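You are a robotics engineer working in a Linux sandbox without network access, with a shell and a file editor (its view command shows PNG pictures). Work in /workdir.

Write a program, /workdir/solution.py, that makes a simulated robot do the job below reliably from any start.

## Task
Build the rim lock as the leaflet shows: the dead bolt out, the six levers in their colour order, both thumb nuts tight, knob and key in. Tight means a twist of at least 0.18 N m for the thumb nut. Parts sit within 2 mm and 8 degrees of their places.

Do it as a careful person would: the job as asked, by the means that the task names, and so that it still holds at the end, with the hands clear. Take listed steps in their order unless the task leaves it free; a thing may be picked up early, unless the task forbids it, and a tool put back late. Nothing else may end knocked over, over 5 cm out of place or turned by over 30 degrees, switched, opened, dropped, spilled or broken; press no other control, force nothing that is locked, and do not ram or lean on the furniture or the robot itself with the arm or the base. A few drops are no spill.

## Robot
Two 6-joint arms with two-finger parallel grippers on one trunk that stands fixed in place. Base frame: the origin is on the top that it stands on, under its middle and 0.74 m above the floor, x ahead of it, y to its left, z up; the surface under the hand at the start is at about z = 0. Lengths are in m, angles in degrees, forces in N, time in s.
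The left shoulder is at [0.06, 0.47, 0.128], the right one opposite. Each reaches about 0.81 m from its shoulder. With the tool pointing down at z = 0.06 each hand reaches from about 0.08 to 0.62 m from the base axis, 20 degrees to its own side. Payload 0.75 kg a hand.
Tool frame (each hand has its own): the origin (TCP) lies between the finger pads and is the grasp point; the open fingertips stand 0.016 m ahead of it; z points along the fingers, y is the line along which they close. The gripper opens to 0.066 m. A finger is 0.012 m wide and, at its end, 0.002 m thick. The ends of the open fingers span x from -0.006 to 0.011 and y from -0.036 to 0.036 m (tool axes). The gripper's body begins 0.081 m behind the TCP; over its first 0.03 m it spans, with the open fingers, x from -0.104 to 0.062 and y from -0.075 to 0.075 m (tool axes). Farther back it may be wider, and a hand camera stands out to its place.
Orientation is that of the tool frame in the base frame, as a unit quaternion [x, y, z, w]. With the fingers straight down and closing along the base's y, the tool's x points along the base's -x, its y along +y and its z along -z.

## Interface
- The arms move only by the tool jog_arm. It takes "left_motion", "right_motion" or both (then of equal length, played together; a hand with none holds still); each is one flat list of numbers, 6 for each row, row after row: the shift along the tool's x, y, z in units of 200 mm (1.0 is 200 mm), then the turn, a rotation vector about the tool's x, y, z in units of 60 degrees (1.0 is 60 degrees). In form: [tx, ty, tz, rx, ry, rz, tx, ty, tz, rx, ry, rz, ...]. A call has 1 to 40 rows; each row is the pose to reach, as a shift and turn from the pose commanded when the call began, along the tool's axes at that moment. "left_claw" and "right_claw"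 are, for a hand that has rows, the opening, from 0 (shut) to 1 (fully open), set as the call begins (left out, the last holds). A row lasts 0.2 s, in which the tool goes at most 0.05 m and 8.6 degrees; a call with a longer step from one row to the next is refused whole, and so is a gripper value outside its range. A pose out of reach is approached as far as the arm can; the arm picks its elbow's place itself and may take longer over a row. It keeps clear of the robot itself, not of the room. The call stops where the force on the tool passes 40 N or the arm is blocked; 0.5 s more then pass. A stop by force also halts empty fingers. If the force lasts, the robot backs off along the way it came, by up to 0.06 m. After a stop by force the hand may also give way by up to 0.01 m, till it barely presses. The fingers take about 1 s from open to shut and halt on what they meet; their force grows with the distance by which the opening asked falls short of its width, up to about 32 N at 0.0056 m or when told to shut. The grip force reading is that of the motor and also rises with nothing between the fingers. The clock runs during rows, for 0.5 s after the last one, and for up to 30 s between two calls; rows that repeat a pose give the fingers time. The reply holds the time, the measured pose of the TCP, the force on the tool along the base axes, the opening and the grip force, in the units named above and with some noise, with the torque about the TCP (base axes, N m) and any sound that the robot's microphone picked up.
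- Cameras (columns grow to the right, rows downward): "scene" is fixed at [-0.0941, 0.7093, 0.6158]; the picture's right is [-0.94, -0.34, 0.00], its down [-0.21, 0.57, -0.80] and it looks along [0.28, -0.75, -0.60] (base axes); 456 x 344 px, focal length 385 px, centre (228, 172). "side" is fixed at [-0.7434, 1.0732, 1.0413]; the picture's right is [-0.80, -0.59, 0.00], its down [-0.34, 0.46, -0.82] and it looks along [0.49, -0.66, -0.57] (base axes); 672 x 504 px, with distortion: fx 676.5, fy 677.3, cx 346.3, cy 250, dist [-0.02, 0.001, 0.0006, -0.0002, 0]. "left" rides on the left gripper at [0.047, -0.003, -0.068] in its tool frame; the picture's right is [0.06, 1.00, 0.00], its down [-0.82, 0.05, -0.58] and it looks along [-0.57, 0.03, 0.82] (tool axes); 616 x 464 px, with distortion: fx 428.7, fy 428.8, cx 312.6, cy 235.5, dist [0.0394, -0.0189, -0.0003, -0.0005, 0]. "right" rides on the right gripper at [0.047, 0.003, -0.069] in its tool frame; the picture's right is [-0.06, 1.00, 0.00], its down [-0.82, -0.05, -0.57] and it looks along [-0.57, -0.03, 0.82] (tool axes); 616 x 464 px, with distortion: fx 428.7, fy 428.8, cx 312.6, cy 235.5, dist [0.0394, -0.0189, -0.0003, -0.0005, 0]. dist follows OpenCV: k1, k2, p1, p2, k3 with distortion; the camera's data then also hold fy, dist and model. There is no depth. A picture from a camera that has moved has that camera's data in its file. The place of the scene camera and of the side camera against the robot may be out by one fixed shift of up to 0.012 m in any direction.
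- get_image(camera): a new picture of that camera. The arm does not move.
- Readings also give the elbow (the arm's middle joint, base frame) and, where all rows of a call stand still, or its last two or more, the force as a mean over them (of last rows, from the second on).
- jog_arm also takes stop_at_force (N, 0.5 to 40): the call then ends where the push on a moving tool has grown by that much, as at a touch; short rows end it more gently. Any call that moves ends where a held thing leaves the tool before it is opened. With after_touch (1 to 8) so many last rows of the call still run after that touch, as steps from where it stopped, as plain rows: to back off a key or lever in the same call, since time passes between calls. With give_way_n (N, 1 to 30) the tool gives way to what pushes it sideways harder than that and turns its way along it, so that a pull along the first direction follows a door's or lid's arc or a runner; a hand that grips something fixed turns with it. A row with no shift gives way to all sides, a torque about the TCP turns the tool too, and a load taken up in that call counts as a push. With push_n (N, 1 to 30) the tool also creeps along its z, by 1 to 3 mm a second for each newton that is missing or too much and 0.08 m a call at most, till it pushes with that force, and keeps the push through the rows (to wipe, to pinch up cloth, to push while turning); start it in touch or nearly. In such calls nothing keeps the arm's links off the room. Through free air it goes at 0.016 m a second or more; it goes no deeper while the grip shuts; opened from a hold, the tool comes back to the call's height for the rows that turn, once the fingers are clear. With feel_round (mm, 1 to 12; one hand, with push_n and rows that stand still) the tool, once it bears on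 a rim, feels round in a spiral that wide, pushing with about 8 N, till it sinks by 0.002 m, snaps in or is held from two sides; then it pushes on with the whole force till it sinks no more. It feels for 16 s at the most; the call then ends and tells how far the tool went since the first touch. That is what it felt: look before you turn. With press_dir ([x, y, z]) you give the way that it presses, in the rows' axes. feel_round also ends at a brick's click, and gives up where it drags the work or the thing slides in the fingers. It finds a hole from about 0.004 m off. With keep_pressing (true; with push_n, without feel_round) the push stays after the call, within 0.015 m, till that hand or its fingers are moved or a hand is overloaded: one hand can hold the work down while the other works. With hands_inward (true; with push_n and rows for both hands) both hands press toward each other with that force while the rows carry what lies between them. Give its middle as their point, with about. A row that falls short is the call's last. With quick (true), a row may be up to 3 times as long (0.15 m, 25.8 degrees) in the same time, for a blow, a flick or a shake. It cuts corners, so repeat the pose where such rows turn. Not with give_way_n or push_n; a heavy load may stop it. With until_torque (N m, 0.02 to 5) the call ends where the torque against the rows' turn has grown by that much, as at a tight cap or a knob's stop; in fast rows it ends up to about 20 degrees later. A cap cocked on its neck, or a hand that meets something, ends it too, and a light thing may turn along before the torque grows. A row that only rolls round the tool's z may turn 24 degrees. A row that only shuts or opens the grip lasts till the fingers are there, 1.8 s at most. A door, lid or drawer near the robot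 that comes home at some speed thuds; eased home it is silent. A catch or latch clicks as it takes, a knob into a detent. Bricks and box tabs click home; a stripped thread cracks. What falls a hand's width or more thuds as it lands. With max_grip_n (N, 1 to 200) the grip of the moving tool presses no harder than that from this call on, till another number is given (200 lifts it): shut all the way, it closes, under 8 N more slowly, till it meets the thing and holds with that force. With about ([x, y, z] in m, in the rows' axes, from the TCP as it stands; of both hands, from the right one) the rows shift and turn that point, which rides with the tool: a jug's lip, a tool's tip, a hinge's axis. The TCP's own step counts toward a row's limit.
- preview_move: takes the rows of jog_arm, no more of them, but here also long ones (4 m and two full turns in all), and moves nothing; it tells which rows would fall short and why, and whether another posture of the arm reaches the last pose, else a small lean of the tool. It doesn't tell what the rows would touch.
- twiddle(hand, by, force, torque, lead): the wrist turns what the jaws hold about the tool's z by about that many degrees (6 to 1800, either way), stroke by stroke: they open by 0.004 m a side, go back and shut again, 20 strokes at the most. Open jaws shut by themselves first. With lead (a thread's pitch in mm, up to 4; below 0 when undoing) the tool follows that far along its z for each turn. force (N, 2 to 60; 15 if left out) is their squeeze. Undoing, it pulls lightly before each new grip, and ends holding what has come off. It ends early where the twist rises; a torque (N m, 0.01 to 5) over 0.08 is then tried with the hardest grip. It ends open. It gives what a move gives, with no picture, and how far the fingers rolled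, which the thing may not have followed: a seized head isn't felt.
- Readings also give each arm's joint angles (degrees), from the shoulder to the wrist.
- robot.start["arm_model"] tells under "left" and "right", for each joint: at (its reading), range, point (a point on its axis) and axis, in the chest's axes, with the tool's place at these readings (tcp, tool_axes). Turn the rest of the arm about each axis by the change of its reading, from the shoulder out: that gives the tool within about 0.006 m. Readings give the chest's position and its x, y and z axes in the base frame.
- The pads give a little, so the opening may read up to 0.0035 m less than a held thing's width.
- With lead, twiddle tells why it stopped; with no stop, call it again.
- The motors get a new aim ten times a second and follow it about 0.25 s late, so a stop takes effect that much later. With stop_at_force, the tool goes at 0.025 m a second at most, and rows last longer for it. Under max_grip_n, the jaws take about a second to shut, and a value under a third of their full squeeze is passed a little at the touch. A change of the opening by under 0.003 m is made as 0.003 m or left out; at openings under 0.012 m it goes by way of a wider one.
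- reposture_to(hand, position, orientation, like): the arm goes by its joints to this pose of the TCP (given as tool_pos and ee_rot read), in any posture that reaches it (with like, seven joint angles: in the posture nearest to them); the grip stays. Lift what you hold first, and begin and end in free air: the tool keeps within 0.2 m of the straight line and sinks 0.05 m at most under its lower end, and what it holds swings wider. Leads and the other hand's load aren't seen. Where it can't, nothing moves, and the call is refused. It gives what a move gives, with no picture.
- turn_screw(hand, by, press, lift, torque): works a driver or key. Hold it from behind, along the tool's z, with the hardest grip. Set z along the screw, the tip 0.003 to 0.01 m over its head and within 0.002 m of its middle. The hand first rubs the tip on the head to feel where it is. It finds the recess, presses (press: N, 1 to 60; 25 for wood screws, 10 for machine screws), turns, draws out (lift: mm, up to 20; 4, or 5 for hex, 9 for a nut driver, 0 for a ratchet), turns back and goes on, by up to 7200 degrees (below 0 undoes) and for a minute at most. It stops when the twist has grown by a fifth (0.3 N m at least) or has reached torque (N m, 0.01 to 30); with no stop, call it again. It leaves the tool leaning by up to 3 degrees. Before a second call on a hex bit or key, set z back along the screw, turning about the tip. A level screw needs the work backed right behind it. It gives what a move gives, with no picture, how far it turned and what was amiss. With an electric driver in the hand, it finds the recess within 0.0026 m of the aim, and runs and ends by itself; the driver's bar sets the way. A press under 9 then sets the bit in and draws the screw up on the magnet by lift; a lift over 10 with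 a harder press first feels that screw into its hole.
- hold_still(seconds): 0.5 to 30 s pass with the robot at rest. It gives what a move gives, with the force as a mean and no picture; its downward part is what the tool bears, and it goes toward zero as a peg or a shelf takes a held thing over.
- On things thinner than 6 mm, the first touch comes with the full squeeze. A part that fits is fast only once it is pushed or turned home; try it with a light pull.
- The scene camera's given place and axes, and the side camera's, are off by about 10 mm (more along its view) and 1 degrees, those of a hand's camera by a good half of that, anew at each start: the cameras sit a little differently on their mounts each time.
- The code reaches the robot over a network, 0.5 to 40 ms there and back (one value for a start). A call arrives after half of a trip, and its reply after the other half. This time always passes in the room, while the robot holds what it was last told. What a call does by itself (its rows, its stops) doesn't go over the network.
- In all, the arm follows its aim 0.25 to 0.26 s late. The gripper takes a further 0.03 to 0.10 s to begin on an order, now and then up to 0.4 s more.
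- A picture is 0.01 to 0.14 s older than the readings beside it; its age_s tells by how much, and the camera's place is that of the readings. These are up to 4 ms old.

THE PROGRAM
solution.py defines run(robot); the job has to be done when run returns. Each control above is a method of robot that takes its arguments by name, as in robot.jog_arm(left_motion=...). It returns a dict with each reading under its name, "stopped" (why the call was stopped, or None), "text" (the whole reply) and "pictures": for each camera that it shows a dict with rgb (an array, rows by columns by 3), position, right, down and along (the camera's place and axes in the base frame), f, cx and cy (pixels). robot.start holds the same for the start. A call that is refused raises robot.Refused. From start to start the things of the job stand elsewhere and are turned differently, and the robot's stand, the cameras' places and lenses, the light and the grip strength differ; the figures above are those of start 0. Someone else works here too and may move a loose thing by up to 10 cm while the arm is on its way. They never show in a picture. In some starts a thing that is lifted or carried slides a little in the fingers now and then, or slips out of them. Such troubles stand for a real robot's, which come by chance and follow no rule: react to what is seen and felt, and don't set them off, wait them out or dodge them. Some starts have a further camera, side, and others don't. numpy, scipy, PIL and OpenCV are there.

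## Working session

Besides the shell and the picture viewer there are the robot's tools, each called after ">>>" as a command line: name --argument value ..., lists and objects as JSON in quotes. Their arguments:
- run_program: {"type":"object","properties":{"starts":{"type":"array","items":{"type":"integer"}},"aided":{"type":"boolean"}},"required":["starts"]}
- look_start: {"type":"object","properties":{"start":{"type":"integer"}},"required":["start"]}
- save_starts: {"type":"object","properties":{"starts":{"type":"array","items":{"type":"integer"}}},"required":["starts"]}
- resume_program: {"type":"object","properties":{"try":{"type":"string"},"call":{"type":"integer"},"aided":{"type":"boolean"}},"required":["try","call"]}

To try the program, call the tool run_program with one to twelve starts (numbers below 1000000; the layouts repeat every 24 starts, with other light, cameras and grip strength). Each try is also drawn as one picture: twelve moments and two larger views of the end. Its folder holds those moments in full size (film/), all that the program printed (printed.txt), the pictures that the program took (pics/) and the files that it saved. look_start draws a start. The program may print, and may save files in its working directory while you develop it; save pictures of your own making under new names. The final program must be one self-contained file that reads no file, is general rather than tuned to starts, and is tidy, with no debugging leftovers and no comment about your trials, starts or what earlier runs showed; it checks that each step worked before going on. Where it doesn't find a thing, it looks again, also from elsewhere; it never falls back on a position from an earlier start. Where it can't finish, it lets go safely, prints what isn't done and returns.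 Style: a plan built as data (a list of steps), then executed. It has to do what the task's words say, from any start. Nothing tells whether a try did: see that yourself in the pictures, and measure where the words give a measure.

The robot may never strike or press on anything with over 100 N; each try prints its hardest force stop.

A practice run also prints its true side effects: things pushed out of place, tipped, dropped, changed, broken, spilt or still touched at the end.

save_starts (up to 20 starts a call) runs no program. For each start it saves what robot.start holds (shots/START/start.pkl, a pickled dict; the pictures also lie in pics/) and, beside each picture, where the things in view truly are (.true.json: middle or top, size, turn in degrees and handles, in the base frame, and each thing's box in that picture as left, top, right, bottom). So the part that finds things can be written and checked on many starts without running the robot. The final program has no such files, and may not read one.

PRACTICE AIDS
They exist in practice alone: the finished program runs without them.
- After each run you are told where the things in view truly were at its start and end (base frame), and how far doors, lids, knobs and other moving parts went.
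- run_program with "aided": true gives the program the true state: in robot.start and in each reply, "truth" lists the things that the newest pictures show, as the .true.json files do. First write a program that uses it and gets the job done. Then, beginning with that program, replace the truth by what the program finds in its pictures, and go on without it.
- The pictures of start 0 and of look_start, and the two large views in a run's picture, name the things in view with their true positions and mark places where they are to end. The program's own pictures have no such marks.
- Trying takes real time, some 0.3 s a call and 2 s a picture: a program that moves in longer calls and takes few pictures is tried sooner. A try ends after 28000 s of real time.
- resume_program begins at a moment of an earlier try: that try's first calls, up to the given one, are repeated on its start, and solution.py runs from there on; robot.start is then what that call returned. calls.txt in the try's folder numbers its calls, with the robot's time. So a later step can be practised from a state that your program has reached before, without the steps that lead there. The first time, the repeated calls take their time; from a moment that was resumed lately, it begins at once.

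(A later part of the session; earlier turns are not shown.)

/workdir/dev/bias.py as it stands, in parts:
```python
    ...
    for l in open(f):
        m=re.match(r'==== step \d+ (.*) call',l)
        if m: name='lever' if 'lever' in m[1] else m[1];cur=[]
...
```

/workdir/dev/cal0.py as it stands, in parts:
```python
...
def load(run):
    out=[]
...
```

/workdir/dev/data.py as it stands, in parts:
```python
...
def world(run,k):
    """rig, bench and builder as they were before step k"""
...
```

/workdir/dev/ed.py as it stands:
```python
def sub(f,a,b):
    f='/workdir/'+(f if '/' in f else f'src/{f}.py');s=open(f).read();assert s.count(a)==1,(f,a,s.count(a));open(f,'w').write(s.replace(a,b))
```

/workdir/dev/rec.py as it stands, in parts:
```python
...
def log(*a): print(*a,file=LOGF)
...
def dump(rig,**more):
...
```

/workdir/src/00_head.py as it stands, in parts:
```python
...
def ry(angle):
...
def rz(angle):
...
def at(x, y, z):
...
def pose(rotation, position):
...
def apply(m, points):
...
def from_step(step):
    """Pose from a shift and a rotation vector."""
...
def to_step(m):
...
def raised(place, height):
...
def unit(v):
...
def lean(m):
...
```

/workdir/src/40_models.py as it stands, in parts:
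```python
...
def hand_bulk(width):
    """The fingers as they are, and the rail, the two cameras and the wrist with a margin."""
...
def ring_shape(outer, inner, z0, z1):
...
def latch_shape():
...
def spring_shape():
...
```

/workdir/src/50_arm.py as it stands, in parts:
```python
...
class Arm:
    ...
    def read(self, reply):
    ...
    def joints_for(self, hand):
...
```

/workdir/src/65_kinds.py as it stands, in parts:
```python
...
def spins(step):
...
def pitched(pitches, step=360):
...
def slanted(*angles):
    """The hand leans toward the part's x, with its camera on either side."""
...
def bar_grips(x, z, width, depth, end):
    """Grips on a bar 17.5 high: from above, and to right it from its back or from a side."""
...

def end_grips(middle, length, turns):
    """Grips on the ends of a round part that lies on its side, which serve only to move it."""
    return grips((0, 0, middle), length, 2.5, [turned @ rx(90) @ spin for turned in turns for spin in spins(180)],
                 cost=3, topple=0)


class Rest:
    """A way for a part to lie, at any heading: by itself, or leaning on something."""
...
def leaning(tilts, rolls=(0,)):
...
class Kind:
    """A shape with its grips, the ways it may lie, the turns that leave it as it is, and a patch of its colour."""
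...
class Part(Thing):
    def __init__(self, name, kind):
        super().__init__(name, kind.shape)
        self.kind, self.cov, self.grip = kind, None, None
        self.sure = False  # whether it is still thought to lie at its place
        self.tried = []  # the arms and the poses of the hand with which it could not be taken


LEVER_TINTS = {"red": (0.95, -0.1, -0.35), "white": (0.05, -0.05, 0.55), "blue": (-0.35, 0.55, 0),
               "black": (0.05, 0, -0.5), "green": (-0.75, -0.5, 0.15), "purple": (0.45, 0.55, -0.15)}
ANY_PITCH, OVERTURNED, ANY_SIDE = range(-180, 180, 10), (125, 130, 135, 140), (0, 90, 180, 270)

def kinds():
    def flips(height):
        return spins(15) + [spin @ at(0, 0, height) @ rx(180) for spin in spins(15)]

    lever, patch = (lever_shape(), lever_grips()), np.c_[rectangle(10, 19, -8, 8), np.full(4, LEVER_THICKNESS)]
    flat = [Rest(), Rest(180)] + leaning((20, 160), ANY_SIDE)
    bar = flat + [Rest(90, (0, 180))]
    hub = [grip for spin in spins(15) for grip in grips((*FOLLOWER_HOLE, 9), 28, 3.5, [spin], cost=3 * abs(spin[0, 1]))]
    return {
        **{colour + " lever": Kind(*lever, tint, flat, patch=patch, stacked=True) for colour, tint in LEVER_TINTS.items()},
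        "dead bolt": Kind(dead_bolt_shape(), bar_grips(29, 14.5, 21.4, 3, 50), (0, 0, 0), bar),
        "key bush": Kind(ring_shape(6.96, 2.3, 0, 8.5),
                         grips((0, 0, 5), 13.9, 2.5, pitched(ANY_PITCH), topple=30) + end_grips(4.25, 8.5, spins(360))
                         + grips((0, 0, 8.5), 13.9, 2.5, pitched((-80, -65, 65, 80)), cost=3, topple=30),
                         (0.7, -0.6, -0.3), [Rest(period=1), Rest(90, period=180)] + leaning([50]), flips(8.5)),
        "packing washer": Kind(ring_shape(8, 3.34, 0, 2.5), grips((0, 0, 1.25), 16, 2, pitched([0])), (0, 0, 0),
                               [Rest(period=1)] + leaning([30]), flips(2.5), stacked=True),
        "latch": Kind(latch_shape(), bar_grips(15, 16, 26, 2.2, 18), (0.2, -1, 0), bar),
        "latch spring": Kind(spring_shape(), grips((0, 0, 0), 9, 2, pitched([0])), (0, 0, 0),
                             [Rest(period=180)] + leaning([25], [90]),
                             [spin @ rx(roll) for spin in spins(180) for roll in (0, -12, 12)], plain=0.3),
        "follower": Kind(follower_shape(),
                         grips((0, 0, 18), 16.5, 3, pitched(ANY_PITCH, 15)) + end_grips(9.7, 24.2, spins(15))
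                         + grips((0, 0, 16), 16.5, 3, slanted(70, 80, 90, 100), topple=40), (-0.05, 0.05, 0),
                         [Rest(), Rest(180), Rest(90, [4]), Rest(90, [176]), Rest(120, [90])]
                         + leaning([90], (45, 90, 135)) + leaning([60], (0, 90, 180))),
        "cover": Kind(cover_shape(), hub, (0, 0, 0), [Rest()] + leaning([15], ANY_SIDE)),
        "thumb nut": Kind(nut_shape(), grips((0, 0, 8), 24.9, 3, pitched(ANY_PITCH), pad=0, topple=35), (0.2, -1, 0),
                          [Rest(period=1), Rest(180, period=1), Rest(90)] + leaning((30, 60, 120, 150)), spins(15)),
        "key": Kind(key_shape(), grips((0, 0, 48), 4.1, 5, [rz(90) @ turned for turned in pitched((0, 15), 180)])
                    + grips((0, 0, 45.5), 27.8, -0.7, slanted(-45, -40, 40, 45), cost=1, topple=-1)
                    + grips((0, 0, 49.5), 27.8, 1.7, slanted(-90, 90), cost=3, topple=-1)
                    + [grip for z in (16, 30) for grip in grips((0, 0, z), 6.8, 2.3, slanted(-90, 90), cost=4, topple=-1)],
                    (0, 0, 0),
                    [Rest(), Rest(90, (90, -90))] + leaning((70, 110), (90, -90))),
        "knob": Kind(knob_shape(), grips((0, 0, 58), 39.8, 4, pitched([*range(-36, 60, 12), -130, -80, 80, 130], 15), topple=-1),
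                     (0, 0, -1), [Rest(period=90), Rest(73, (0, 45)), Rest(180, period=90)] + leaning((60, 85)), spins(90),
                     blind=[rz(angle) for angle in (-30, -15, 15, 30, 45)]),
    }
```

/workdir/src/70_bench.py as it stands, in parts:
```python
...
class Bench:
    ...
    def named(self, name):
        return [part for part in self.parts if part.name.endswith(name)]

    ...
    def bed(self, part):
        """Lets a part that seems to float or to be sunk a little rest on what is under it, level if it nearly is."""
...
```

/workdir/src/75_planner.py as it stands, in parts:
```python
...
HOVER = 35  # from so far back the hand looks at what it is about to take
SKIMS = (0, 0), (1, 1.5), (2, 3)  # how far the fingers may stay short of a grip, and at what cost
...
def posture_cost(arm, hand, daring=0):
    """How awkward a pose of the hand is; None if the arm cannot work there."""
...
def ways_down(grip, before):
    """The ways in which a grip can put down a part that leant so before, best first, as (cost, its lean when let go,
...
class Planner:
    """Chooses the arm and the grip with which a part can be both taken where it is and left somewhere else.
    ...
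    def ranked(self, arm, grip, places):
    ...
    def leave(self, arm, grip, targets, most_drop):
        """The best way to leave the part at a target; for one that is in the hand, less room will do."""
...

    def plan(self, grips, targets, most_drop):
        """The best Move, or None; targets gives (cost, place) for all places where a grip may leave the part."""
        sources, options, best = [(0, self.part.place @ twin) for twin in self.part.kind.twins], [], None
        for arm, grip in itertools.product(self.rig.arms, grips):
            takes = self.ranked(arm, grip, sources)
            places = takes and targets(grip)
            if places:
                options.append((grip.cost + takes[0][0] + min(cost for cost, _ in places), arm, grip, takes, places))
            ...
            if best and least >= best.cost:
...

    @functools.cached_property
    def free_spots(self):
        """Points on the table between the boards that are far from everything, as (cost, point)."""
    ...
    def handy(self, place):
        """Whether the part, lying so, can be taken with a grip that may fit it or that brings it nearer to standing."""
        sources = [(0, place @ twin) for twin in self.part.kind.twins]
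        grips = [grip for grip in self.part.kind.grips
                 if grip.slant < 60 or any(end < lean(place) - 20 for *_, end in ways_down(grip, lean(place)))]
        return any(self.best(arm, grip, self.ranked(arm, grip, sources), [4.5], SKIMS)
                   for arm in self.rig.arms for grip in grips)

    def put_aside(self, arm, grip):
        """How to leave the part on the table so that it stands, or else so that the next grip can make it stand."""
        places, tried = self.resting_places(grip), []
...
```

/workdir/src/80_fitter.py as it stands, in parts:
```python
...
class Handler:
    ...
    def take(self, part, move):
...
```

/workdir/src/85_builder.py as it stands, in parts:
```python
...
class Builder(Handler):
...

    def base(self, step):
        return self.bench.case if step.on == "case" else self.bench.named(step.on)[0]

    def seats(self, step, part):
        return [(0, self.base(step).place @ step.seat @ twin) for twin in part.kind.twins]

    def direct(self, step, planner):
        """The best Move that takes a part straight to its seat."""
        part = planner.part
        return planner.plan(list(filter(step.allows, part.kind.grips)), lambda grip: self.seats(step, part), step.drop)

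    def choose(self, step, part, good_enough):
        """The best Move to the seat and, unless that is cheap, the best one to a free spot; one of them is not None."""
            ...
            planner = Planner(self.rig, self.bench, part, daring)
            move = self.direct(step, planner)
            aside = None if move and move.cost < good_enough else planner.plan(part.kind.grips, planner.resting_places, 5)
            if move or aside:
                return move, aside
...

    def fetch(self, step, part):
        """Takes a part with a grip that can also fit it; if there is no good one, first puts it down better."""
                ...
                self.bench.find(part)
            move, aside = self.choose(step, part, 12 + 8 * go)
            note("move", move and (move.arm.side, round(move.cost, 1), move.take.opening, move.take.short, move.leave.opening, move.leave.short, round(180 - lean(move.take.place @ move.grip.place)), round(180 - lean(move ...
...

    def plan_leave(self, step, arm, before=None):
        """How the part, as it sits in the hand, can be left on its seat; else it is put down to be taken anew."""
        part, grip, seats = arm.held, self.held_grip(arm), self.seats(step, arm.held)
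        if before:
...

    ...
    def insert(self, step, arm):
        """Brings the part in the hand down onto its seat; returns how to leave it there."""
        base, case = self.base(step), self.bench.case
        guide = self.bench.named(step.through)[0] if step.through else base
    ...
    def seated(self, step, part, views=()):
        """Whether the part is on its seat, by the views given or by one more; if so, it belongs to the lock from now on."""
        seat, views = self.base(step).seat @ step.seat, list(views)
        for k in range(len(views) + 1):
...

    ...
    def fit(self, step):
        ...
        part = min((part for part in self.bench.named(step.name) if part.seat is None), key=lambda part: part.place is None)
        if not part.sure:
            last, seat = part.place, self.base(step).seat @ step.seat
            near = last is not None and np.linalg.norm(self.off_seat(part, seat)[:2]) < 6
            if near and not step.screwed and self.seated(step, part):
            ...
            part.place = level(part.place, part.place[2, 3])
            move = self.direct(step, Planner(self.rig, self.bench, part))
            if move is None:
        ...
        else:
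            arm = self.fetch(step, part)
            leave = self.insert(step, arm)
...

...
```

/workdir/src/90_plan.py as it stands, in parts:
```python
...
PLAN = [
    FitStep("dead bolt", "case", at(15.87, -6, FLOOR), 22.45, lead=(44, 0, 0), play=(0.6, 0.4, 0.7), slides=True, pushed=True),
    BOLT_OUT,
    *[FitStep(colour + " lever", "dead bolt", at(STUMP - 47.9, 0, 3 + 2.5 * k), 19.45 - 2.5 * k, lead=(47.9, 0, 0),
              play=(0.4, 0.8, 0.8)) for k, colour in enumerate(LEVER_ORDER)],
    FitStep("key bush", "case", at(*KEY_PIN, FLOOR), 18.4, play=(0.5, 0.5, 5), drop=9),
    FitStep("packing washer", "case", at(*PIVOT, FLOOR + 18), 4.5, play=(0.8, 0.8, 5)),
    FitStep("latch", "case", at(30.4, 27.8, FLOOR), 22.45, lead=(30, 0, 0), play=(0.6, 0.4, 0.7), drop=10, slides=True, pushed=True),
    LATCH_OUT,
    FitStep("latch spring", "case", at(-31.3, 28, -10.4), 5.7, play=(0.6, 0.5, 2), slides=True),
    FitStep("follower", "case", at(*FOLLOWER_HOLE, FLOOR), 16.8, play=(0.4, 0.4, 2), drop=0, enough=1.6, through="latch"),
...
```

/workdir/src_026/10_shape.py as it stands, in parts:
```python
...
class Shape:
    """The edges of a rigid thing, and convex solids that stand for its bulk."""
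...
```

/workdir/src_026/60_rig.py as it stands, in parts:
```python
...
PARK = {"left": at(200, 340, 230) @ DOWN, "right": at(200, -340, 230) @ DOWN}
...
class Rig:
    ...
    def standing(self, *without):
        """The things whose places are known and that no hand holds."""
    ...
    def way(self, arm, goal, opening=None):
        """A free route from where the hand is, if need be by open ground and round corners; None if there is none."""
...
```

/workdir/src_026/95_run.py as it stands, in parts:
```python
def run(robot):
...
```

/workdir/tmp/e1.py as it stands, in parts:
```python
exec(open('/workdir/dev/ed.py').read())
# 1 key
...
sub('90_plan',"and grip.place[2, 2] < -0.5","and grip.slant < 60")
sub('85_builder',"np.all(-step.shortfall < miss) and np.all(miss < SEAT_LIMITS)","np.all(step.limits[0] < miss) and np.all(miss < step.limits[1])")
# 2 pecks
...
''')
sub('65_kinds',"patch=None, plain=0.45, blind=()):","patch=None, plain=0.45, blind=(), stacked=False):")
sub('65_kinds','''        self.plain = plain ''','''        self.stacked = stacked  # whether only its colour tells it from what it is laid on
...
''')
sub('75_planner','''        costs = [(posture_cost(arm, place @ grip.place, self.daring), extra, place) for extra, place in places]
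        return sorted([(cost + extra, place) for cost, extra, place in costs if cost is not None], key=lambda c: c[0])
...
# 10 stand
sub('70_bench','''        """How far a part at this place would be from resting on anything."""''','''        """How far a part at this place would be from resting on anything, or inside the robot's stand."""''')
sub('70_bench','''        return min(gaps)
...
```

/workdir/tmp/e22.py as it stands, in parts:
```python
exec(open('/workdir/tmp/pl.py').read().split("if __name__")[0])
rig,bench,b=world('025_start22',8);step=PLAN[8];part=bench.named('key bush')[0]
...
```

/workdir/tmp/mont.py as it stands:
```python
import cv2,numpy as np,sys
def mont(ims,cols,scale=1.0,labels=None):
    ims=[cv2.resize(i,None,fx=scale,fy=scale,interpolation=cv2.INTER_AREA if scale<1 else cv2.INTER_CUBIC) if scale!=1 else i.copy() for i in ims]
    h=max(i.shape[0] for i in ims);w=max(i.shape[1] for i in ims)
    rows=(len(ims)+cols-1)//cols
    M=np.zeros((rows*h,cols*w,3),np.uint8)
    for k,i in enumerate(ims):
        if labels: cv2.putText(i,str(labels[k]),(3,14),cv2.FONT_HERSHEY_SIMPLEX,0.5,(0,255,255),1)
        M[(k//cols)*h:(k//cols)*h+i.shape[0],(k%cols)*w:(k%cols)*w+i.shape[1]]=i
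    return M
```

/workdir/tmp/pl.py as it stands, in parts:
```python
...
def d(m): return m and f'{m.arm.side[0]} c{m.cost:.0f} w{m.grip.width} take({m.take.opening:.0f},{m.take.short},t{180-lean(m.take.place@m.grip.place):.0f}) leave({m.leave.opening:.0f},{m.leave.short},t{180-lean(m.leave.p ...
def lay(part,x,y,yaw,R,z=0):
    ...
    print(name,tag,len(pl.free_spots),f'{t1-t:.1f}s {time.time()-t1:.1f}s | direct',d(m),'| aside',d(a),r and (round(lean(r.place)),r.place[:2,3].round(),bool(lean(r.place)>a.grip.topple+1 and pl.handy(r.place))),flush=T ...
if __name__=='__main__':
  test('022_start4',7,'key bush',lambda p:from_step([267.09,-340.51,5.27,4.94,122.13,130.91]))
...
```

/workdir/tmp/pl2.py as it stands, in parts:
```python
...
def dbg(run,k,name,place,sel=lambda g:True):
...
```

```bash
cd /workdir && cat dev/lib.py | head -20 && ls runs/023_start4 runs/023_start16 runs/026_start22 | tr '\n' ' ' && cat > tmp/mc.py <<'EOF'
import sys
exec(open('/workdir/tmp/pl.py').read().split("if __name__")[0])
def near_room(rig,part,c):
    s=Shape()
    for t in rig.standing(part):
        for k in t.shape.corners:
            k=apply(t.place,k)
            if np.all(k.min(0)[:2]<c[:2]+part.kind.size+20) and np.all(k.max(0)[:2]>c[:2]-part.kind.size-20): s.corners.append(k)
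    return s
def com(shape):
    w=[ConvexHull(c).volume for c in shape.corners];return np.average([c.mean(0) for c in shape.corners],0,w)
def drop(rig,part,x,y,R,rng):
    room=near_room(rig,part,np.array([x,y]));c=com(part.shape);T=at(x,y,130)@R@at(*-c)
    if room.gap(part.shape,T)<0: return None
    for _ in range(200):
        g=room.gap(part.shape,T)
        if g<.05: break
        T=raised(T,-g*.9)
    for it in range(1500):
        sc=rng.choice([.3,1,3]);d=rng.normal(size=6)*[.3,.3,.3,1.5,1.5,.3]*sc;d[2]=-abs(d[2])
        if -d[2]<0.15*np.hypot(d[0],d[1]): continue
        p=apply(T,c);U=at(*p)@from_step(d)@at(*-p)@T
        if room.gap(part.shape,U)>-.05: T=U
    return T
def play(rig,bench,b,step,part):
    out=[]
    for go in range(5):
        for _ in range(4):
            try: m,a=b.choose(step,part,12+8*go)
            except Snag: return out+['DEAD']
            mv=m if m and not (a and a.cost<m.cost) else a
            if rig.way(mv.arm,mv.take.place@mv.grip.place@at(0,0,-HOVER),mv.take.opening): break
            part.tried.append((mv.arm,mv.take.place@mv.grip.place));out.append('noway')
        else: return out+['DEAD']
        gap=rig.room(mv.arm,part).gap(hand_bulk(mv.take.opening),raised(mv.take.place,mv.take.short)@mv.grip.place)
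        out.append(('direct ' if mv is m else 'aside ')+d(mv)+(f' gap{gap:.1f}' if gap<.5 else ''))
        if mv is m: return out
        lv=Planner(rig,bench,part).put_aside(mv.arm,mv.grip)
        L=lean(lv.place);p=apply(lv.place,part.kind.middle)
        if L<mv.grip.topple+1:
            ax=np.cross(lv.place[:3,2],[0,0,1]);R=from_step(np.r_[0,0,0,unit(ax)*L])@pose(lv.place,(0,0,0))
            part.place=lay(part,p[0],p[1],0,R)
        else: part.place=drop(rig,part,p[0],p[1],pose(lv.place,(0,0,0)),rng)
        bench.bed(part)
    return out+['DEAD long']
if __name__=='__main__':
  for seed in range(int(sys.argv[1]),int(sys.argv[2])):
    rng=np.random.default_rng(seed);run=['023_start4','023_start4','023_start16'][seed%3]
    ks=[0,2,5,8,9,10,12,13,16,17,18,19,20] if '16' not in run else [0,2,5,8,9,10,12]
    k=rng.choice(ks);step=PLAN[k]
    old={0:0,2:1,5:4,8:7,9:8,10:9,12:10,13:11,16:12,17:13,18:14,19:15,20:16}[k]
    L=[l.split()[2] for l in open(f'/workdir/runs/{run}/log.txt') if l.startswith('==== step') and step.name+' call' in l and (step.name!='latch' or 'spring' not in l)]
    rig,bench,b=world(run,int(L[-1] if k==18 else L[0]));part=[p for p in bench.named(step.name) if p.seat is None][0]
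    for a in rig.arms: a.fix=np.eye(4);a.q=a.joints_for(PARK[a.side])
    seat=b.base(step).place@step.seat;f=np.clip(rng.uniform(-.15,1.15),0,1);A,B=apply(part.place,part.kind.middle),apply(seat,part.kind.middle)
    p=A+f*(B-A)+rng.normal(size=3)*(6+60*f*(1-f))
    R=rz(rng.uniform(0,360))@from_step(np.r_[0,0,0,rng.normal(size=2)*10,0])
    if f==0: R=pose(part.place,(0,0,0))@from_step(np.r_[0,0,0,rng.normal(size=3)*10])
    if f==1: R=pose(seat,(0,0,0))@from_step(np.r_[0,0,0,rng.normal(size=3)*10])
    if k in (19,20) or rng.random()<(.5 if k in (8,13,17,18) else .15 if k!=16 else 0): R=pose(Rotation.random(random_state=seed).as_matrix(),(0,0,0))
    T=drop(rig,part,p[0],p[1],R,rng)
    if T is None: continue
    part.place=T;part.cov=np.eye(6);bench.bed(part);t=time.time();T=part.place
    pickle.dump((run,int(L[-1] if k==18 else L[0]),k,T),open(f'/workdir/tmp/mc/{seed}.pkl','wb'))
    print(seed,run[-2:],step.name,f'f{f:.2f}',apply(T,part.kind.middle).round(),f'low{apply(T,part.shape.hull)[:,2].min():.0f} lean{lean(T):.0f}',' > '.join(play(rig,bench,b,step,part)),f'{time.time()-t:.0f}s',flush=True)
EOF
mkdir -p tmp/mc; export OMP_NUM_THREADS=1 OPENBLAS_NUM_THREADS=1; (timeout 500 python3 tmp/mc.py 0 150 > tmp/mc_a.txt 2>&1 &) ; timeout 500 python3 tmp/mc.py 150 300 > tmp/mc_b.txt 2>&1; sleep 5; cat tmp/mc_[ab].txt | wc -l; grep -h -E "DEAD|Error" tmp/mc_[ab].txt | cut -c1-220
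```

```text
import glob,pickle,json,sys,os
for _f in sorted(glob.glob('/workdir/src/[0-9]*.py')):
    exec(compile(open(_f).read(),_f,'exec'))
sys.path.insert(0,'/workdir/tmp')
from mont import mont
np.set_printoptions(precision=2,suppress=True,linewidth=220)
def overlay(pic,items,scale=2,crop=None,gain=None,blockers=()):
    im=pic.rgb[:,:,::-1]
    if gain is None: gain=min(3,235/np.percentile(im,98))
    im=np.clip(im*gain,0,255).astype(np.uint8)
    im=cv2.resize(im,None,fx=scale,fy=scale,interpolation=cv2.INTER_CUBIC)
    allp=[]
    for k,(sh,M) in enumerate(items):
        i,a=pic.visible(sh,M,blockers)
        if not len(i): continue
        _,px,_=pic.outline(sh,M,i,a); allp.append(px)
        for u in px: cv2.circle(im,tuple(np.round(((u+.5)*scale-.5)*16).astype(int)),12,[(0,0,255),(0,255,0),(255,0,255),(255,255,0)][k%4],-1,cv2.LINE_AA,4)
    if crop=='auto' and allp:
        a=np.vstack(allp); crop=(max(0,a[:,0].min()-15),max(0,a[:,1].min()-15),a[:,0].max()+15,a[:,1].max()+15)
    if crop is not None and crop!='auto':
runs/023_start16: calls.txt film.png log.txt pics.pkl printed.txt solution.py state0.pkl state1.pkl state10.pkl state11.pkl state12.pkl state13.pkl state2.pkl state3.pkl state4.pkl state5.pkl state6.pkl state7.pkl state8.pkl state9.pkl texts.txt  runs/023_start4: calls.txt film.png log.txt pics.pkl printed.txt solution.py state0.pkl state1.pkl state10.pkl state11.pkl state12.pkl state13.pkl state14.pkl state15.pkl state16.pkl state17.pkl state18.pkl state19.pkl state2.pkl state20.pkl state3.pkl state4.pkl state5.pkl state6.pkl state7.pkl state8.pkl state9.pkl texts.txt  runs/026_start22: calls.txt film film.png log.txt pics pics.pkl printed.txt solution.py state10.pkl state11.pkl state13.pkl state14.pkl state16.pkl state17.pkl state18.pkl state19.pkl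 state20.pkl state21.pkl state8.pkl texts.txt 203
0 t4 key f0.20 [ 182. -182.   15.] low12 lean90 DEAD 4s
18 t4 key f0.78 [171. -85.  33.] low25 lean90 aside r c30 w27.8 take(42,0,t23) leave(34,0,t2,l88) > aside r c30 w27.8 take(42,0,t1) leave(34,0,t2,l88) > aside r c30 w27.8 take(42,0,t1) leave(34,0,t2,l88) > aside r c30 w2
41 16 packing washer f0.85 [127.  38.  20.] low14 lean35 DEAD 6s
58 t4 latch spring f0.99 [207.  13.  22.] low11 lean51 DEAD 3s
88 t4 latch spring f0.76 [160. -41.  15.] low11 lean35 DEAD 3s
150 t4 latch spring f1.00 [216.  19.  20.] low11 lean44 DEAD 4s
161 16 latch spring f0.79 [138.  42.  24.] low11 lean42 DEAD 3s
169 t4 key f0.84 [188. -27.  39.] low36 lean90 aside r c30 w27.8 take(42,0,t0) leave(34,0,t2,l88) > aside r c30 w27.8 take(42,0,t1) leave(34,0,t2,l88) > aside r c32 w27.8 take(42,1,t5) leave(34,0,t2,l88) > aside r c32 w2
208 t4 key f0.74 [129. -48.  25.] low7 lean124 aside r c33 w6.8 take(12,0,t34) leave(13,1.5,t2,l88) > aside l c30 w27.8 take(42,0,t2) leave(34,0,t2,l88) > aside l c32 w27.8 take(42,1,t5) leave(34,0,t2,l88) > aside l c30 
209 16 packing washer f0.61 [92. 94. 15.] low7 lean82 DEAD 0s
221 16 black lever f0.19 [ 198. -219.   24.] low12 lean74 DEAD 0s
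224 16 latch f0.18 [161. 154.  27.] low12 lean9 DEAD 2s
240 t4 key f0.00 [ 166. -236.   15.] low12 lean90 aside r c30 w27.8 take(42,0,t0) leave(34,0,t2,l88) > aside l c30 w27.8 take(42,0,t2) leave(34,0,t2,l88) > aside l c31 w27.8 take(37,0,t3) leave(34,0,t2,l88) > aside l c30
241 t4 latch f0.31 [ 169. -134.   21.] low12 lean0 DEAD 2s
243 t4 key f0.99 [175. -25.  39.] low36 lean90 aside l c32 w27.8 take(33,1,t5) leave(34,0,t2,l88) > aside l c32 w27.8 take(42,1,t5) leave(34,0,t2,l88) > aside l c31 w27.8 take(42,1,t4) leave(34,0,t2,l88) > aside l c30 w2
```

```bash
cd /workdir && grep -h " key f" tmp/mc_[ab].txt | cut -c1-250; python3 - <<'EOF'
import re,collections
C=collections.defaultdict(lambda:[0,0,0,0])
for f in 'ab':
    for l in open(f'/workdir/tmp/mc_{f}.txt'):
        m=re.match(r'\d+ \w+ (.*) f\d',l)
        if not m: print(l);continue
        c=C[m[1]];c[0]+=1;c[1]+='aside' in l;c[2]+='DEAD' in l;c[3]+='gap' in l
for k,v in C.items(): print(k,v)
EOF
```

```text
0 t4 key f0.20 [ 182. -182.   15.] low12 lean90 DEAD 4s
13 t4 key f0.96 [161. -21.  39.] low36 lean90 aside l c30 w27.8 take(42,0,t1) leave(34,0,t2,l88) > direct l c11 w27.8 take(42,1,t45) leave(34,0,t45,l0) 3s
18 t4 key f0.78 [171. -85.  33.] low25 lean90 aside r c30 w27.8 take(42,0,t23) leave(34,0,t2,l88) > aside r c30 w27.8 take(42,0,t1) leave(34,0,t2,l88) > aside r c30 w27.8 take(42,0,t1) leave(34,0,t2,l88) > aside r c30 w27.8 take(42,0,t0) leave(34,0,t
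33 t4 key f0.59 [ 170. -100.   29.] low0 lean47 direct r c2 w4.1 take(9,0,t32) leave(10,0,t15,l0) 0s
159 t4 key f0.60 [ 170. -110.   23.] low12 lean108 aside r c31 w6.8 take(21,0,t18) leave(13,1.5,t2,l88) > direct r c9 w27.8 take(42,1,t50) leave(34,0,t40,l0) 3s
169 t4 key f0.84 [188. -27.  39.] low36 lean90 aside r c30 w27.8 take(42,0,t0) leave(34,0,t2,l88) > aside r c30 w27.8 take(42,0,t1) leave(34,0,t2,l88) > aside r c32 w27.8 take(42,1,t5) leave(34,0,t2,l88) > aside r c32 w27.8 take(42,1,t5) leave(34,0,t
208 t4 key f0.74 [129. -48.  25.] low7 lean124 aside r c33 w6.8 take(12,0,t34) leave(13,1.5,t2,l88) > aside l c30 w27.8 take(42,0,t2) leave(34,0,t2,l88) > aside l c32 w27.8 take(42,1,t5) leave(34,0,t2,l88) > aside l c30 w27.8 take(42,0,t1) leave(34,0
225 t4 key f0.41 [ 120. -161.   21.] low12 lean100 aside r c31 w6.8 take(21,0,t14) leave(13,1.5,t2,l88) > direct l c9 w27.8 take(42,1,t45) leave(34,0,t45,l0) 2s
226 t4 key f0.76 [126. -91.   7.] low0 lean92 aside r c32 w6.8 take(21,0,t18) leave(13,1.5,t2,l88) > direct l c10 w27.8 take(42,1,t45) leave(34,0,t45,l0) 2s
240 t4 key f0.00 [ 166. -236.   15.] low12 lean90 aside r c30 w27.8 take(42,0,t0) leave(34,0,t2,l88) > aside l c30 w27.8 take(42,0,t2) leave(34,0,t2,l88) > aside l c31 w27.8 take(37,0,t3) leave(34,0,t2,l88) > aside l c30 w27.8 take(42,0,t0) leave(34,
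243 t4 key f0.99 [175. -25.  39.] low36 lean90 aside l c32 w27.8 take(33,1,t5) leave(34,0,t2,l88) > aside l c32 w27.8 take(42,1,t5) leave(34,0,t2,l88) > aside l c31 w27.8 take(42,1,t4) leave(34,0,t2,l88) > aside l c30 w27.8 take(42,0,t1) leave(34,0,t
key [11, 9, 6, 0]
latch spring [24, 0, 4, 3]
latch [27, 3, 2, 1]
thumb nut [23, 9, 0, 1]
packing washer [16, 0, 2, 2]
knob [15, 8, 0, 1]
dead bolt [21, 4, 0, 0]
follower [11, 6, 0, 3]
red lever [13, 0, 0, 2]
key bush [16, 6, 0, 2]
cover [12, 0, 0, 0]
black lever [14, 1, 1, 2]
```

```bash
cd /workdir && cat tmp/pl2.py | head -30; cat > tmp/t1.py <<'EOF'
exec(open('/workdir/tmp/mc.py').read().split("if __name__")[0].replace("import sys\n",""))
EOF
cat > tmp/t1.py <<'EOF'
exec(open('/workdir/tmp/pl.py').read().split("if __name__")[0])
rig,bench,b=world('023_start4',19);step=PLAN[19];part=bench.named('key')[0]
for R in (ry(90),ry(-90)):
  for yaw in (0,90,180,270):
    part.place=lay(part,300,-10,yaw,R);pl=Planner(rig,bench,part);print(yaw,d(b.direct(step,pl)))
print(len(part.kind.grips))
for g in filter(step.allows,part.kind.grips):
    print(g.width,round(g.pitch),round(g.slant),(-g.place[:3,2]).round(1),[ (a.side,[posture_cost(a,s@g.place) for _,s in b.seats(step,part)],(lambda l:l and round(l.cost,1))(pl.leave(a,g,b.seats(step,part),3))) for a in rig.arms])
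EOF
python3 tmp/t1.py
```

```text
exec(open('/workdir/tmp/pl.py').read().split("if __name__")[0])
def why(pl,arm,g,H):
    room=pl.rooms[arm];own=[t.name for t in pl.rig.standing(pl.part) for c in t.shape.corners]+['other']*30;hb=hand_bulk(g.width+5)
    S=np.maximum(room.separations(hb,H),hb.separations(room,inv(H)).T);i,j=np.unravel_index(S.argmin(),S.shape)
    return f'{S.min():.1f} {own[i]}/{j}'
def dbg(run,k,name,place,sel=lambda g:True):
    rig,bench,b=world(run,k);part=bench.named(name)[0];part.place=place(part);part.cov=np.eye(6);bench.bed(part);pl=Planner(rig,bench,part);print(name,len(part.kind.grips))
    for g in part.kind.grips:
      if not sel(g): continue
      hs=[part.place@tw@g.place for tw in part.kind.twins];hs=sorted(hs,key=lambda H:-lean(H))[:2]
      if lean(hs[0])<122: continue
      for arm in rig.arms:
        r=pl.resting_places(g);lv=pl.leave(arm,g,r,7)
        print('  ',arm.side,'pitch',round(g.pitch),g.place[:3,3].round(),[(round(180-lean(H)),round(float(arm.room_at(arm.joints_for(H))),0) if arm.joints_for(H) is not None else None,why(pl,arm,g,H)) for H in hs],'leave',lv and (round(float(lv.cost),1),round(lean(lv.place)),lv.short))
if __name__=='__main__':
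  dbg('022_start4',7,'key bush',lambda p:from_step([267.09,-340.51,5.27,4.94,122.13,130.91]),lambda g:20<abs(g.pitch)<75)
  dbg('022_start0',1,'red lever',lambda p:lay(p,300,-10,10,rx(180)),lambda g:g.cost==3)
  dbg('022_start0',13,'key',lambda p:lay(p,300,-10,10,ry(90)))
0 None
90 l c9 w27.8 take(42,1,t50) leave(34,0,t40,l0)
180 None
270 None
0 None
90 r c9 w27.8 take(42,1,t50) leave(34,0,t40,l0)
180 None
270 None
24
4.1 0 0 [-0.  0.  1.] [('left', [np.float64(0.2544698900164666)], np.float64(0.3)), ('right', [np.float64(0.2616176488129238)], np.float64(0.3))]
4.1 15 15 [-0.   0.3  1. ] [('left', [np.float64(0.5270029209852154)], np.float64(0.5)), ('right', [np.float64(0.5364475712704739)], np.float64(0.5))]
4.1 0 0 [ 0. -0.  1.] [('left', [np.float64(0.19319913486891993)], np.float64(0.2)), ('right', [np.float64(0.18574758735904334)], np.float64(0.2))]
4.1 15 15 [ 0.  -0.3  1. ] [('left', [np.float64(0.47080875952156886)], np.float64(0.5)), ('right', [np.float64(0.4659999882880267)], np.float64(0.5))]
27.8 -45 45 [-0.7  0.   0.7] [('left', [np.float64(3.5493759375837017)], np.float64(3.5)), ('right', [None], None)]
27.8 45 45 [-0.7 -0.   0.7] [('left', [np.float64(3.3891648969336647)], np.float64(3.4)), ('right', [None], None)]
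27.8 -40 40 [-0.6  0.   0.8] [('left', [np.float64(2.483495775593407)], np.float64(2.5)), ('right', [None], None)]
27.8 40 40 [-0.6 -0.   0.8] [('left', [np.float64(2.159244940917384)], np.float64(2.2)), ('right', [None], None)]
27.8 40 40 [0.6 0.  0.8] [('left', [None], None), ('right', [np.float64(2.304763917899877)], np.float64(2.3))]
27.8 -40 40 [ 0.6 -0.   0.8] [('left', [None], None), ('right', [np.float64(2.63610909234631)], np.float64(2.6))]
27.8 45 45 [0.7 0.  0.7] [('left', [None], None), ('right', [np.float64(3.4715627502539514)], np.float64(3.5))]
27.8 -45 45 [ 0.7 -0.   0.7] [('left', [None], None), ('right', [np.float64(3.60934244570903)], np.float64(3.6))]
```

```bash
cd /workdir && cat > tmp/e2.py <<'EOF'
exec(open('/workdir/dev/ed.py').read())
sub('85_builder','''    def base(self, step):
        return self.bench.case if step.on == "case" else self.bench.named(step.on)[0]

    def seats(self, step, part):
        return [(0, self.base(step).place @ step.seat @ twin) for twin in part.kind.twins]

    def direct(self, step, planner):
        """The best Move that takes a part straight to its seat."""
        part = planner.part
        return planner.plan(list(filter(step.allows, part.kind.grips)), lambda grip: self.seats(step, part), step.drop)

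    def choose(self, step, part, good_enough):''','''    def choose(self, part, good_enough):''')
sub('85_builder','''            move = self.direct(step, planner)
            aside = None if move and move.cost < good_enough else planner.plan(part.kind.grips, planner.resting_places, 5)
''','''            move = planner.direct(part.place)
            aside = None if move and move.cost < good_enough else planner.roundabout()
''')
sub('85_builder',"def fetch(self, step, part):","def fetch(self, part):")
sub('85_builder',"self.choose(step, part, 12 + 8 * go)","self.choose(part, 12 + 8 * go)")
sub('85_builder',"arm = self.fetch(step, part)","arm = self.fetch(part)")
sub('85_builder',"self.seats(step, arm.held)","arm.held.seats()")
sub('85_builder',"base, case = self.base(step), self.bench.case","base, case = arm.held.base, self.bench.case")
sub('85_builder',"seat, views = self.base(step).seat @ step.seat, list(views)","seat, views = part.base.seat @ step.seat, list(views)")
sub('85_builder','''        if not part.sure:
            last, seat = part.place, self.base(step).seat @ step.seat
''','''        part.step, part.base = step, self.bench.named(step.on)[0]
        if not part.sure:
            last, seat = part.place, part.base.seat @ step.seat
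''')
sub('85_builder',"move = self.direct(step, Planner(self.rig, self.bench, part))","move = Planner(self.rig, self.bench, part).direct(part.place)")
sub('70_bench',"return [part for part in self.parts if part.name.endswith(name)]","return [thing for thing in (self.case, *self.parts) if thing.name.endswith(name)]")
sub('65_kinds','''with which it could not be taken
''','''with which it could not be taken
        self.step = self.base = None  # the step that fits it, and the thing that it is fitted to

    def seats(self):
        return [(0, self.base.place @ self.step.seat @ twin) for twin in self.kind.twins]
''')
sub('75_planner','''    def plan(self, grips, targets, most_drop):
        """The best Move, or None; targets gives (cost, place) for all places where a grip may leave the part."""
        sources, options, best = [(0, self.part.place @ twin) for twin in self.part.kind.twins], [], None
''','''    def plan(self, source, grips, targets, most_drop):
        """The best Move, or None; targets gives (cost, place) for all places where a grip may leave the part."""
        sources, options, best = [(0, source @ twin) for twin in self.part.kind.twins], [], None
''')
sub('75_planner','''    @functools.cached_property
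    def free_spots''','''    def direct(self, source):
        """The best Move that takes the part from a place straight to its seat."""
        part = self.part
        return self.plan(source, list(filter(part.step.allows, part.kind.grips)), lambda grip: part.seats(), part.step.drop)

    def roundabout(self):
        """The best Move that takes the part to a free spot."""
        return self.plan(self.part.place, self.part.kind.grips, self.resting_places, 5)

    @functools.cached_property
    def free_spots''')
sub('75_planner','''        """Whether the part, lying so, can be taken with a grip that may fit it or that brings it nearer to standing."""
        sources = [(0, place @ twin) for twin in self.part.kind.twins]
        grips = [grip for grip in self.part.kind.grips
                 if grip.slant < 60 or any(end < lean(place) - 20 for *_, end in ways_down(grip, lean(place)))]
        return any(self.best(arm, grip, self.ranked(arm, grip, sources), [4.5], SKIMS)
                   for arm in self.rig.arms for grip in grips)
''','''        """Whether the part, lying so, can be fitted, or taken with a grip that brings it nearer to standing."""
        sources = [(0, place @ twin) for twin in self.part.kind.twins]
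        grips = [grip for grip in self.part.kind.grips if any(end < lean(place) - 20 for *_, end in ways_down(grip, lean(place)))]
        return self.direct(place) or any(self.best(arm, grip, self.ranked(arm, grip, sources), [4.5], SKIMS)
                                         for arm in self.rig.arms for grip in grips)
''')
sub('75_planner',"or else so that the next grip can make it stand.","or else so that the next grip gets further.")
# more grips
sub('65_kinds','''Kind(ring_shape(8, 3.34, 0, 2.5), grips((0, 0, 1.25), 16, 2, pitched([0])), (0, 0, 0),''',
'''Kind(ring_shape(8, 3.34, 0, 2.5),
                               grips((0, 0, 1.25), 16, 2, pitched([0])) + end_grips(1.25, 2.5, spins(360), -2)
                               + grips((0, 0, 1.25), 16, 2, pitched((-50, -25, 25, 50)), cost=6, topple=40), (0, 0, 0),''')
sub('65_kinds','''def end_grips(middle, length, turns):''','''def end_grips(middle, length, turns, depth=2.5):''')
sub('65_kinds','''    return grips((0, 0, middle), length, 2.5, [''','''    return grips((0, 0, middle), length, depth, [''')
sub('65_kinds','''Kind(spring_shape(), grips((0, 0, 0), 9, 2, pitched([0])), (0, 0, 0),
                             [Rest(period=180)] + leaning([25], [90]),''','''Kind(spring_shape(), coil, (0, 0, 0), [Rest(period=180)] + leaning((25, 45), [90]),''')
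sub('65_kinds','''    return {
        **{colour''','''    coil = [grip for x, pitch in itertools.product((0, -9, 9), (0, -25, 25, -50, 50))
            for grip in grips((x, 0, 0), 9, 2, [ry(pitch)], cost=abs(x) / 2 + abs(pitch) / 5, topple=20)]
    return {
        **{colour''')
sub('65_kinds','''Kind(latch_shape(), bar_grips(15, 16, 26, 2.2, 18), (0.2, -1, 0), bar),''',
'''Kind(latch_shape(), bar_grips(15, 16, 26, 2.2, 18) + grips((-41.8, 0, 14), 26, 3, slanted(0), cost=14)
                      + grips((-41.8, 0, 13), 5.8, 4, [rz(90), rz(-90)], cost=12), (0.2, -1, 0), bar),''')
sub('tmp/mc.py',"b.choose(step,part,12+8*go)","b.choose(part,12+8*go)")
sub('tmp/mc.py',"seat=b.base(step).place@step.seat;","part.step,part.base=step,bench.named(step.on)[0];seat=part.base.place@step.seat;")
sub('tmp/mc.py',"for seed in range(int(sys.argv[1]),int(sys.argv[2])):","for seed in eval(sys.argv[1]):")
EOF
python3 tmp/e2.py; export OMP_NUM_THREADS=1 OPENBLAS_NUM_THREADS=1; (python3 tmp/mc.py 0,18,41,58,88,150,161 | cut -c1-260 &) ; python3 tmp/mc.py 169,208,209,221,224,240,241,243 | cut -c1-260; sleep 8
```

```text
169 t4 key f0.84 [188. -27.  39.] low36 lean90 aside r c30 w27.8 take(42,0,t0) leave(34,0,t2,l88) > direct l c11 w27.8 take(42,2,t50) leave(34,0,t40,l0) 4s
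208 t4 key f0.74 [129. -48.  25.] low7 lean124 aside r c33 w6.8 take(12,0,t34) leave(13,1.5,t2,l88) > aside l c32 w27.8 take(42,1,t5) leave(34,0,t2,l88) > aside l c32 w27.8 take(42,1,t5) leave(34,0,t2,l88) > aside l c32 w27.8 take(42,1,t5) leave(34,0,t2,l88) >
209 16 packing washer f0.61 [92. 94. 15.] low7 lean82 aside l c13 w16 take(21,0,t32) leave(22,3,t30,l20) > direct l c5 w16 take(30,2,t0) leave(22,3,t0,l0) 7s
221 16 black lever f0.19 [ 198. -219.   24.] low12 lean74 DEAD 0s
224 16 latch f0.18 [161. 154.  27.] low12 lean9 aside l c12 w5.8 take(20,0,t9) leave(12,0,t0,l0) > direct l c4 w26 take(40,0,t0) leave(32,9.5,t0,l0) 2s
240 t4 key f0.00 [ 166. -236.   15.] low12 lean90 aside r c30 w27.8 take(42,0,t0) leave(34,0,t2,l88) > direct r c11 w27.8 take(42,2,t45) leave(34,0,t45,l0) 3s
241 t4 latch f0.31 [ 169. -134.   21.] low12 lean0 direct r c13 w5.8 take(20,0,t0) leave(12,1.5,t0,l0) 1s
243 t4 key f0.99 [175. -25.  39.] low36 lean90 aside l c32 w27.8 take(33,1,t5) leave(34,0,t2,l88) > direct r c12 w27.8 take(37,2,t45) leave(34,0,t45,l0) 5s
```

```bash
cd /workdir && export OMP_NUM_THREADS=1 OPENBLAS_NUM_THREADS=1; (python3 tmp/mc.py 0,18,41,58,88,150,161 > tmp/mc_a.txt 2>&1 &) ; sed 's/^        bench.bed(part)$/        bench.bed(part);print(to_step(lv.place),to_step(part.place),d(Planner(rig,bench,part).direct(lv.place)))/' tmp/mc.py > tmp/mc2.py; python3 tmp/mc2.py 208, | cut -c1-200; sleep 10; cut -c1-250 tmp/mc_a.txt
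```

```text
[303.66  21.34   3.38  98.83 -40.94 102.34] [296.37  24.04   3.37 101.61 -36.12  98.05] r c9 w27.8 take(42,1,t43) leave(34,0,t45,l0)
[303.66  81.34   3.38  98.83 -40.94 102.34] [298.91  86.72   3.42 100.88 -37.28  97.13] r c8 w27.8 take(42,0,t43) leave(34,0,t45,l0)
[303.66  81.34   3.38  98.83 -40.94 102.34] [300.61  85.78   3.46 100.83 -37.2   96.8 ] r c8 w27.8 take(42,0,t43) leave(34,0,t45,l0)
[303.66  81.34   3.38  98.83 -40.94 102.34] [300.    84.58   3.41 101.57 -45.09 104.6 ] r c8 w27.8 take(42,0,t43) leave(34,0,t45,l0)
208 t4 key f0.74 [129. -48.  25.] low7 lean124 aside r c33 w6.8 take(12,0,t34) leave(13,1.5,t2,l88) > aside l c32 w27.8 take(42,1,t5) leave(34,0,t2,l88) > aside l c32 w27.8 take(42,1,t5) leave(34,0,t2
0 t4 key f0.20 [ 182. -182.   15.] low12 lean90 DEAD 5s
18 t4 key f0.78 [171. -85.  33.] low25 lean90 aside r c30 w27.8 take(42,0,t23) leave(34,0,t2,l88) > direct l c11 w27.8 take(42,2,t45) leave(34,0,t45,l0) 5s
41 16 packing washer f0.85 [127.  38.  20.] low14 lean35 direct r c12 w16 take(30,0,t18) leave(22,0,t50,l0) 6s
```

```bash
cd /workdir && export OMP_NUM_THREADS=1 OPENBLAS_NUM_THREADS=1; sleep 20; cut -c1-250 tmp/mc_a.txt | tail -4; cat > tmp/e3.py <<'EOF'
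exec(open('/workdir/dev/ed.py').read())
sub('65_kinds',"slanted(-45, -40, 40, 45)","slanted(-55, -50, -45, 45, 50, 55)")
sub('90_plan',"4.5, play=(0.8, 0.8, 5)),","4.5, play=(0.8, 0.8, 5), pitches=(-20, 20)),")
sub('90_plan',"play=(0.6, 0.5, 2), slides=True),","play=(0.6, 0.5, 2), slides=True, pitches=(-20, 20)),")
EOF
python3 tmp/e3.py; cat > tmp/mcd.py <<'EOF'
import sys
exec(open('/workdir/tmp/pl2.py').read().split("if __name__=='__main__':\n  dbg")[0])
for seed in sys.argv[1:]:
    run,k,s,T=pickle.load(open(f'/workdir/tmp/mc/{seed}.pkl','rb'));print(to_step(T));dbg(run,k,PLAN[s].name,lambda p:T)
EOF
python3 tmp/mc.py 208, | cut -c1-200; python3 tmp/mcd.py 0 | cut -c1-200
```

```text
18 t4 key f0.78 [171. -85.  33.] low25 lean90 aside r c30 w27.8 take(42,0,t23) leave(34,0,t2,l88) > direct l c11 w27.8 take(42,2,t45) leave(34,0,t45,l0) 5s
41 16 packing washer f0.85 [127.  38.  20.] low14 lean35 direct r c12 w16 take(30,0,t18) leave(22,0,t50,l0) 6s
58 t4 latch spring f0.99 [207.  13.  22.] low11 lean51 DEAD 15s
88 t4 latch spring f0.76 [160. -41.  15.] low11 lean35 DEAD 16s
208 t4 key f0.74 [129. -48.  25.] low7 lean124 aside r c33 w6.8 take(12,0,t34) leave(13,1.5,t2,l88) > aside l c32 w27.8 take(42,1,t5) leave(34,0,t2,l88) > aside l c32 w27.8 take(42,1,t5) leave(34,0,t2
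[ 188.28 -152.46   15.71   79.92   60.65  -75.76]
key 28
   left pitch -55 [-16.   0.  52.] [(36, None, '-19.8 knob/13')] leave (28.5, 88, 0)
   right pitch -55 [-16.   0.  52.] [(36, 3.0, '-19.8 knob/13')] leave (28.5, 88, 0)
   left pitch 55 [-12.  -0.  58.] [(36, None, '-19.8 knob/6')] leave (28.6, 88, 0)
   right pitch 55 [-12.  -0.  58.] [(36, 3.0, '-19.8 knob/6')] leave (28.6, 88, 0)
   left pitch -50 [-15.   0.  54.] [(41, None, '-20.6 knob/13')] leave (29.5, 88, 0)
   right pitch -50 [-15.   0.  54.] [(41, 6.0, '-20.6 knob/13')] leave (29.5, 88, 0)
   left pitch 50 [-11.  -0.  59.] [(41, None, '-20.6 knob/6')] leave (29.5, 88, 0)
   right pitch 50 [-11.  -0.  59.] [(41, 8.0, '-20.6 knob/6')] leave (29.5, 88, 0)
   left pitch -45 [-15.   0.  55.] [(46, None, '-20.9 knob/13')] leave (30.5, 88, 1.5)
   right pitch -45 [-15.   0.  55.] [(46, 13.0, '-20.9 knob/13')] leave (30.5, 88, 1.5)
   left pitch 45 [-10.  -0.  60.] [(46, None, '-20.9 knob/6')] leave (31.5, 88, 1.5)
   right pitch 45 [-10.  -0.  60.] [(46, 15.0, '-20.9 knob/6')] leave (30.6, 88, 1.5)
   left pitch -90 [-15.   0.  46.] [(3, None, '-5.4 knob/12')] leave (25.9, 88, 0)
   right pitch -90 [-15.   0.  46.] [(3, 44.0, '-5.4 knob/12')] leave (25.9, 88, 0)
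   left pitch 90 [-15.  -0.  53.] [(3, None, '-9.3 knob/5')] leave (25.9, 88, 0)
   right pitch 90 [-15.  -0.  53.] [(3, 4.0, '-9.3 knob/5')] leave (26.1, 88, 0)
   left pitch -90 [-14.   0.  12.] [(3, None, '-8.8 parts board/4')] leave (26.3, 88, 1.5)
   right pitch -90 [-14.   0.  12.] [(3, 46.0, '-8.8 parts board/4')] leave (26.5, 88, 1.5)
   left pitch 90 [-14.  -0.  20.] [(3, None, '-8.8 parts board/11')] leave (26.2, 88, 1.5)
   right pitch 90 [-14.  -0.  20.] [(3, 3.0, '-8.8 parts board/11')] leave (26.2, 88, 1.5)
   left pitch -90 [-14.   0.  26.] [(3, None, '-8.8 parts board/4')] leave (26.3, 88, 1.5)
   right pitch -90 [-14.   0.  26.] [(3, 45.0, '-8.8 parts board/4')] leave (26.4, 88, 1.5)
   left pitch 90 [-14.  -0.  34.] [(3, None, '-8.8 parts board/11')] leave (26.3, 88, 1.5)
   right pitch 90 [-14.  -0.  34.] [(3, 4.0, '-8.8 parts board/11')] leave (26.2, 88, 1.5)
```

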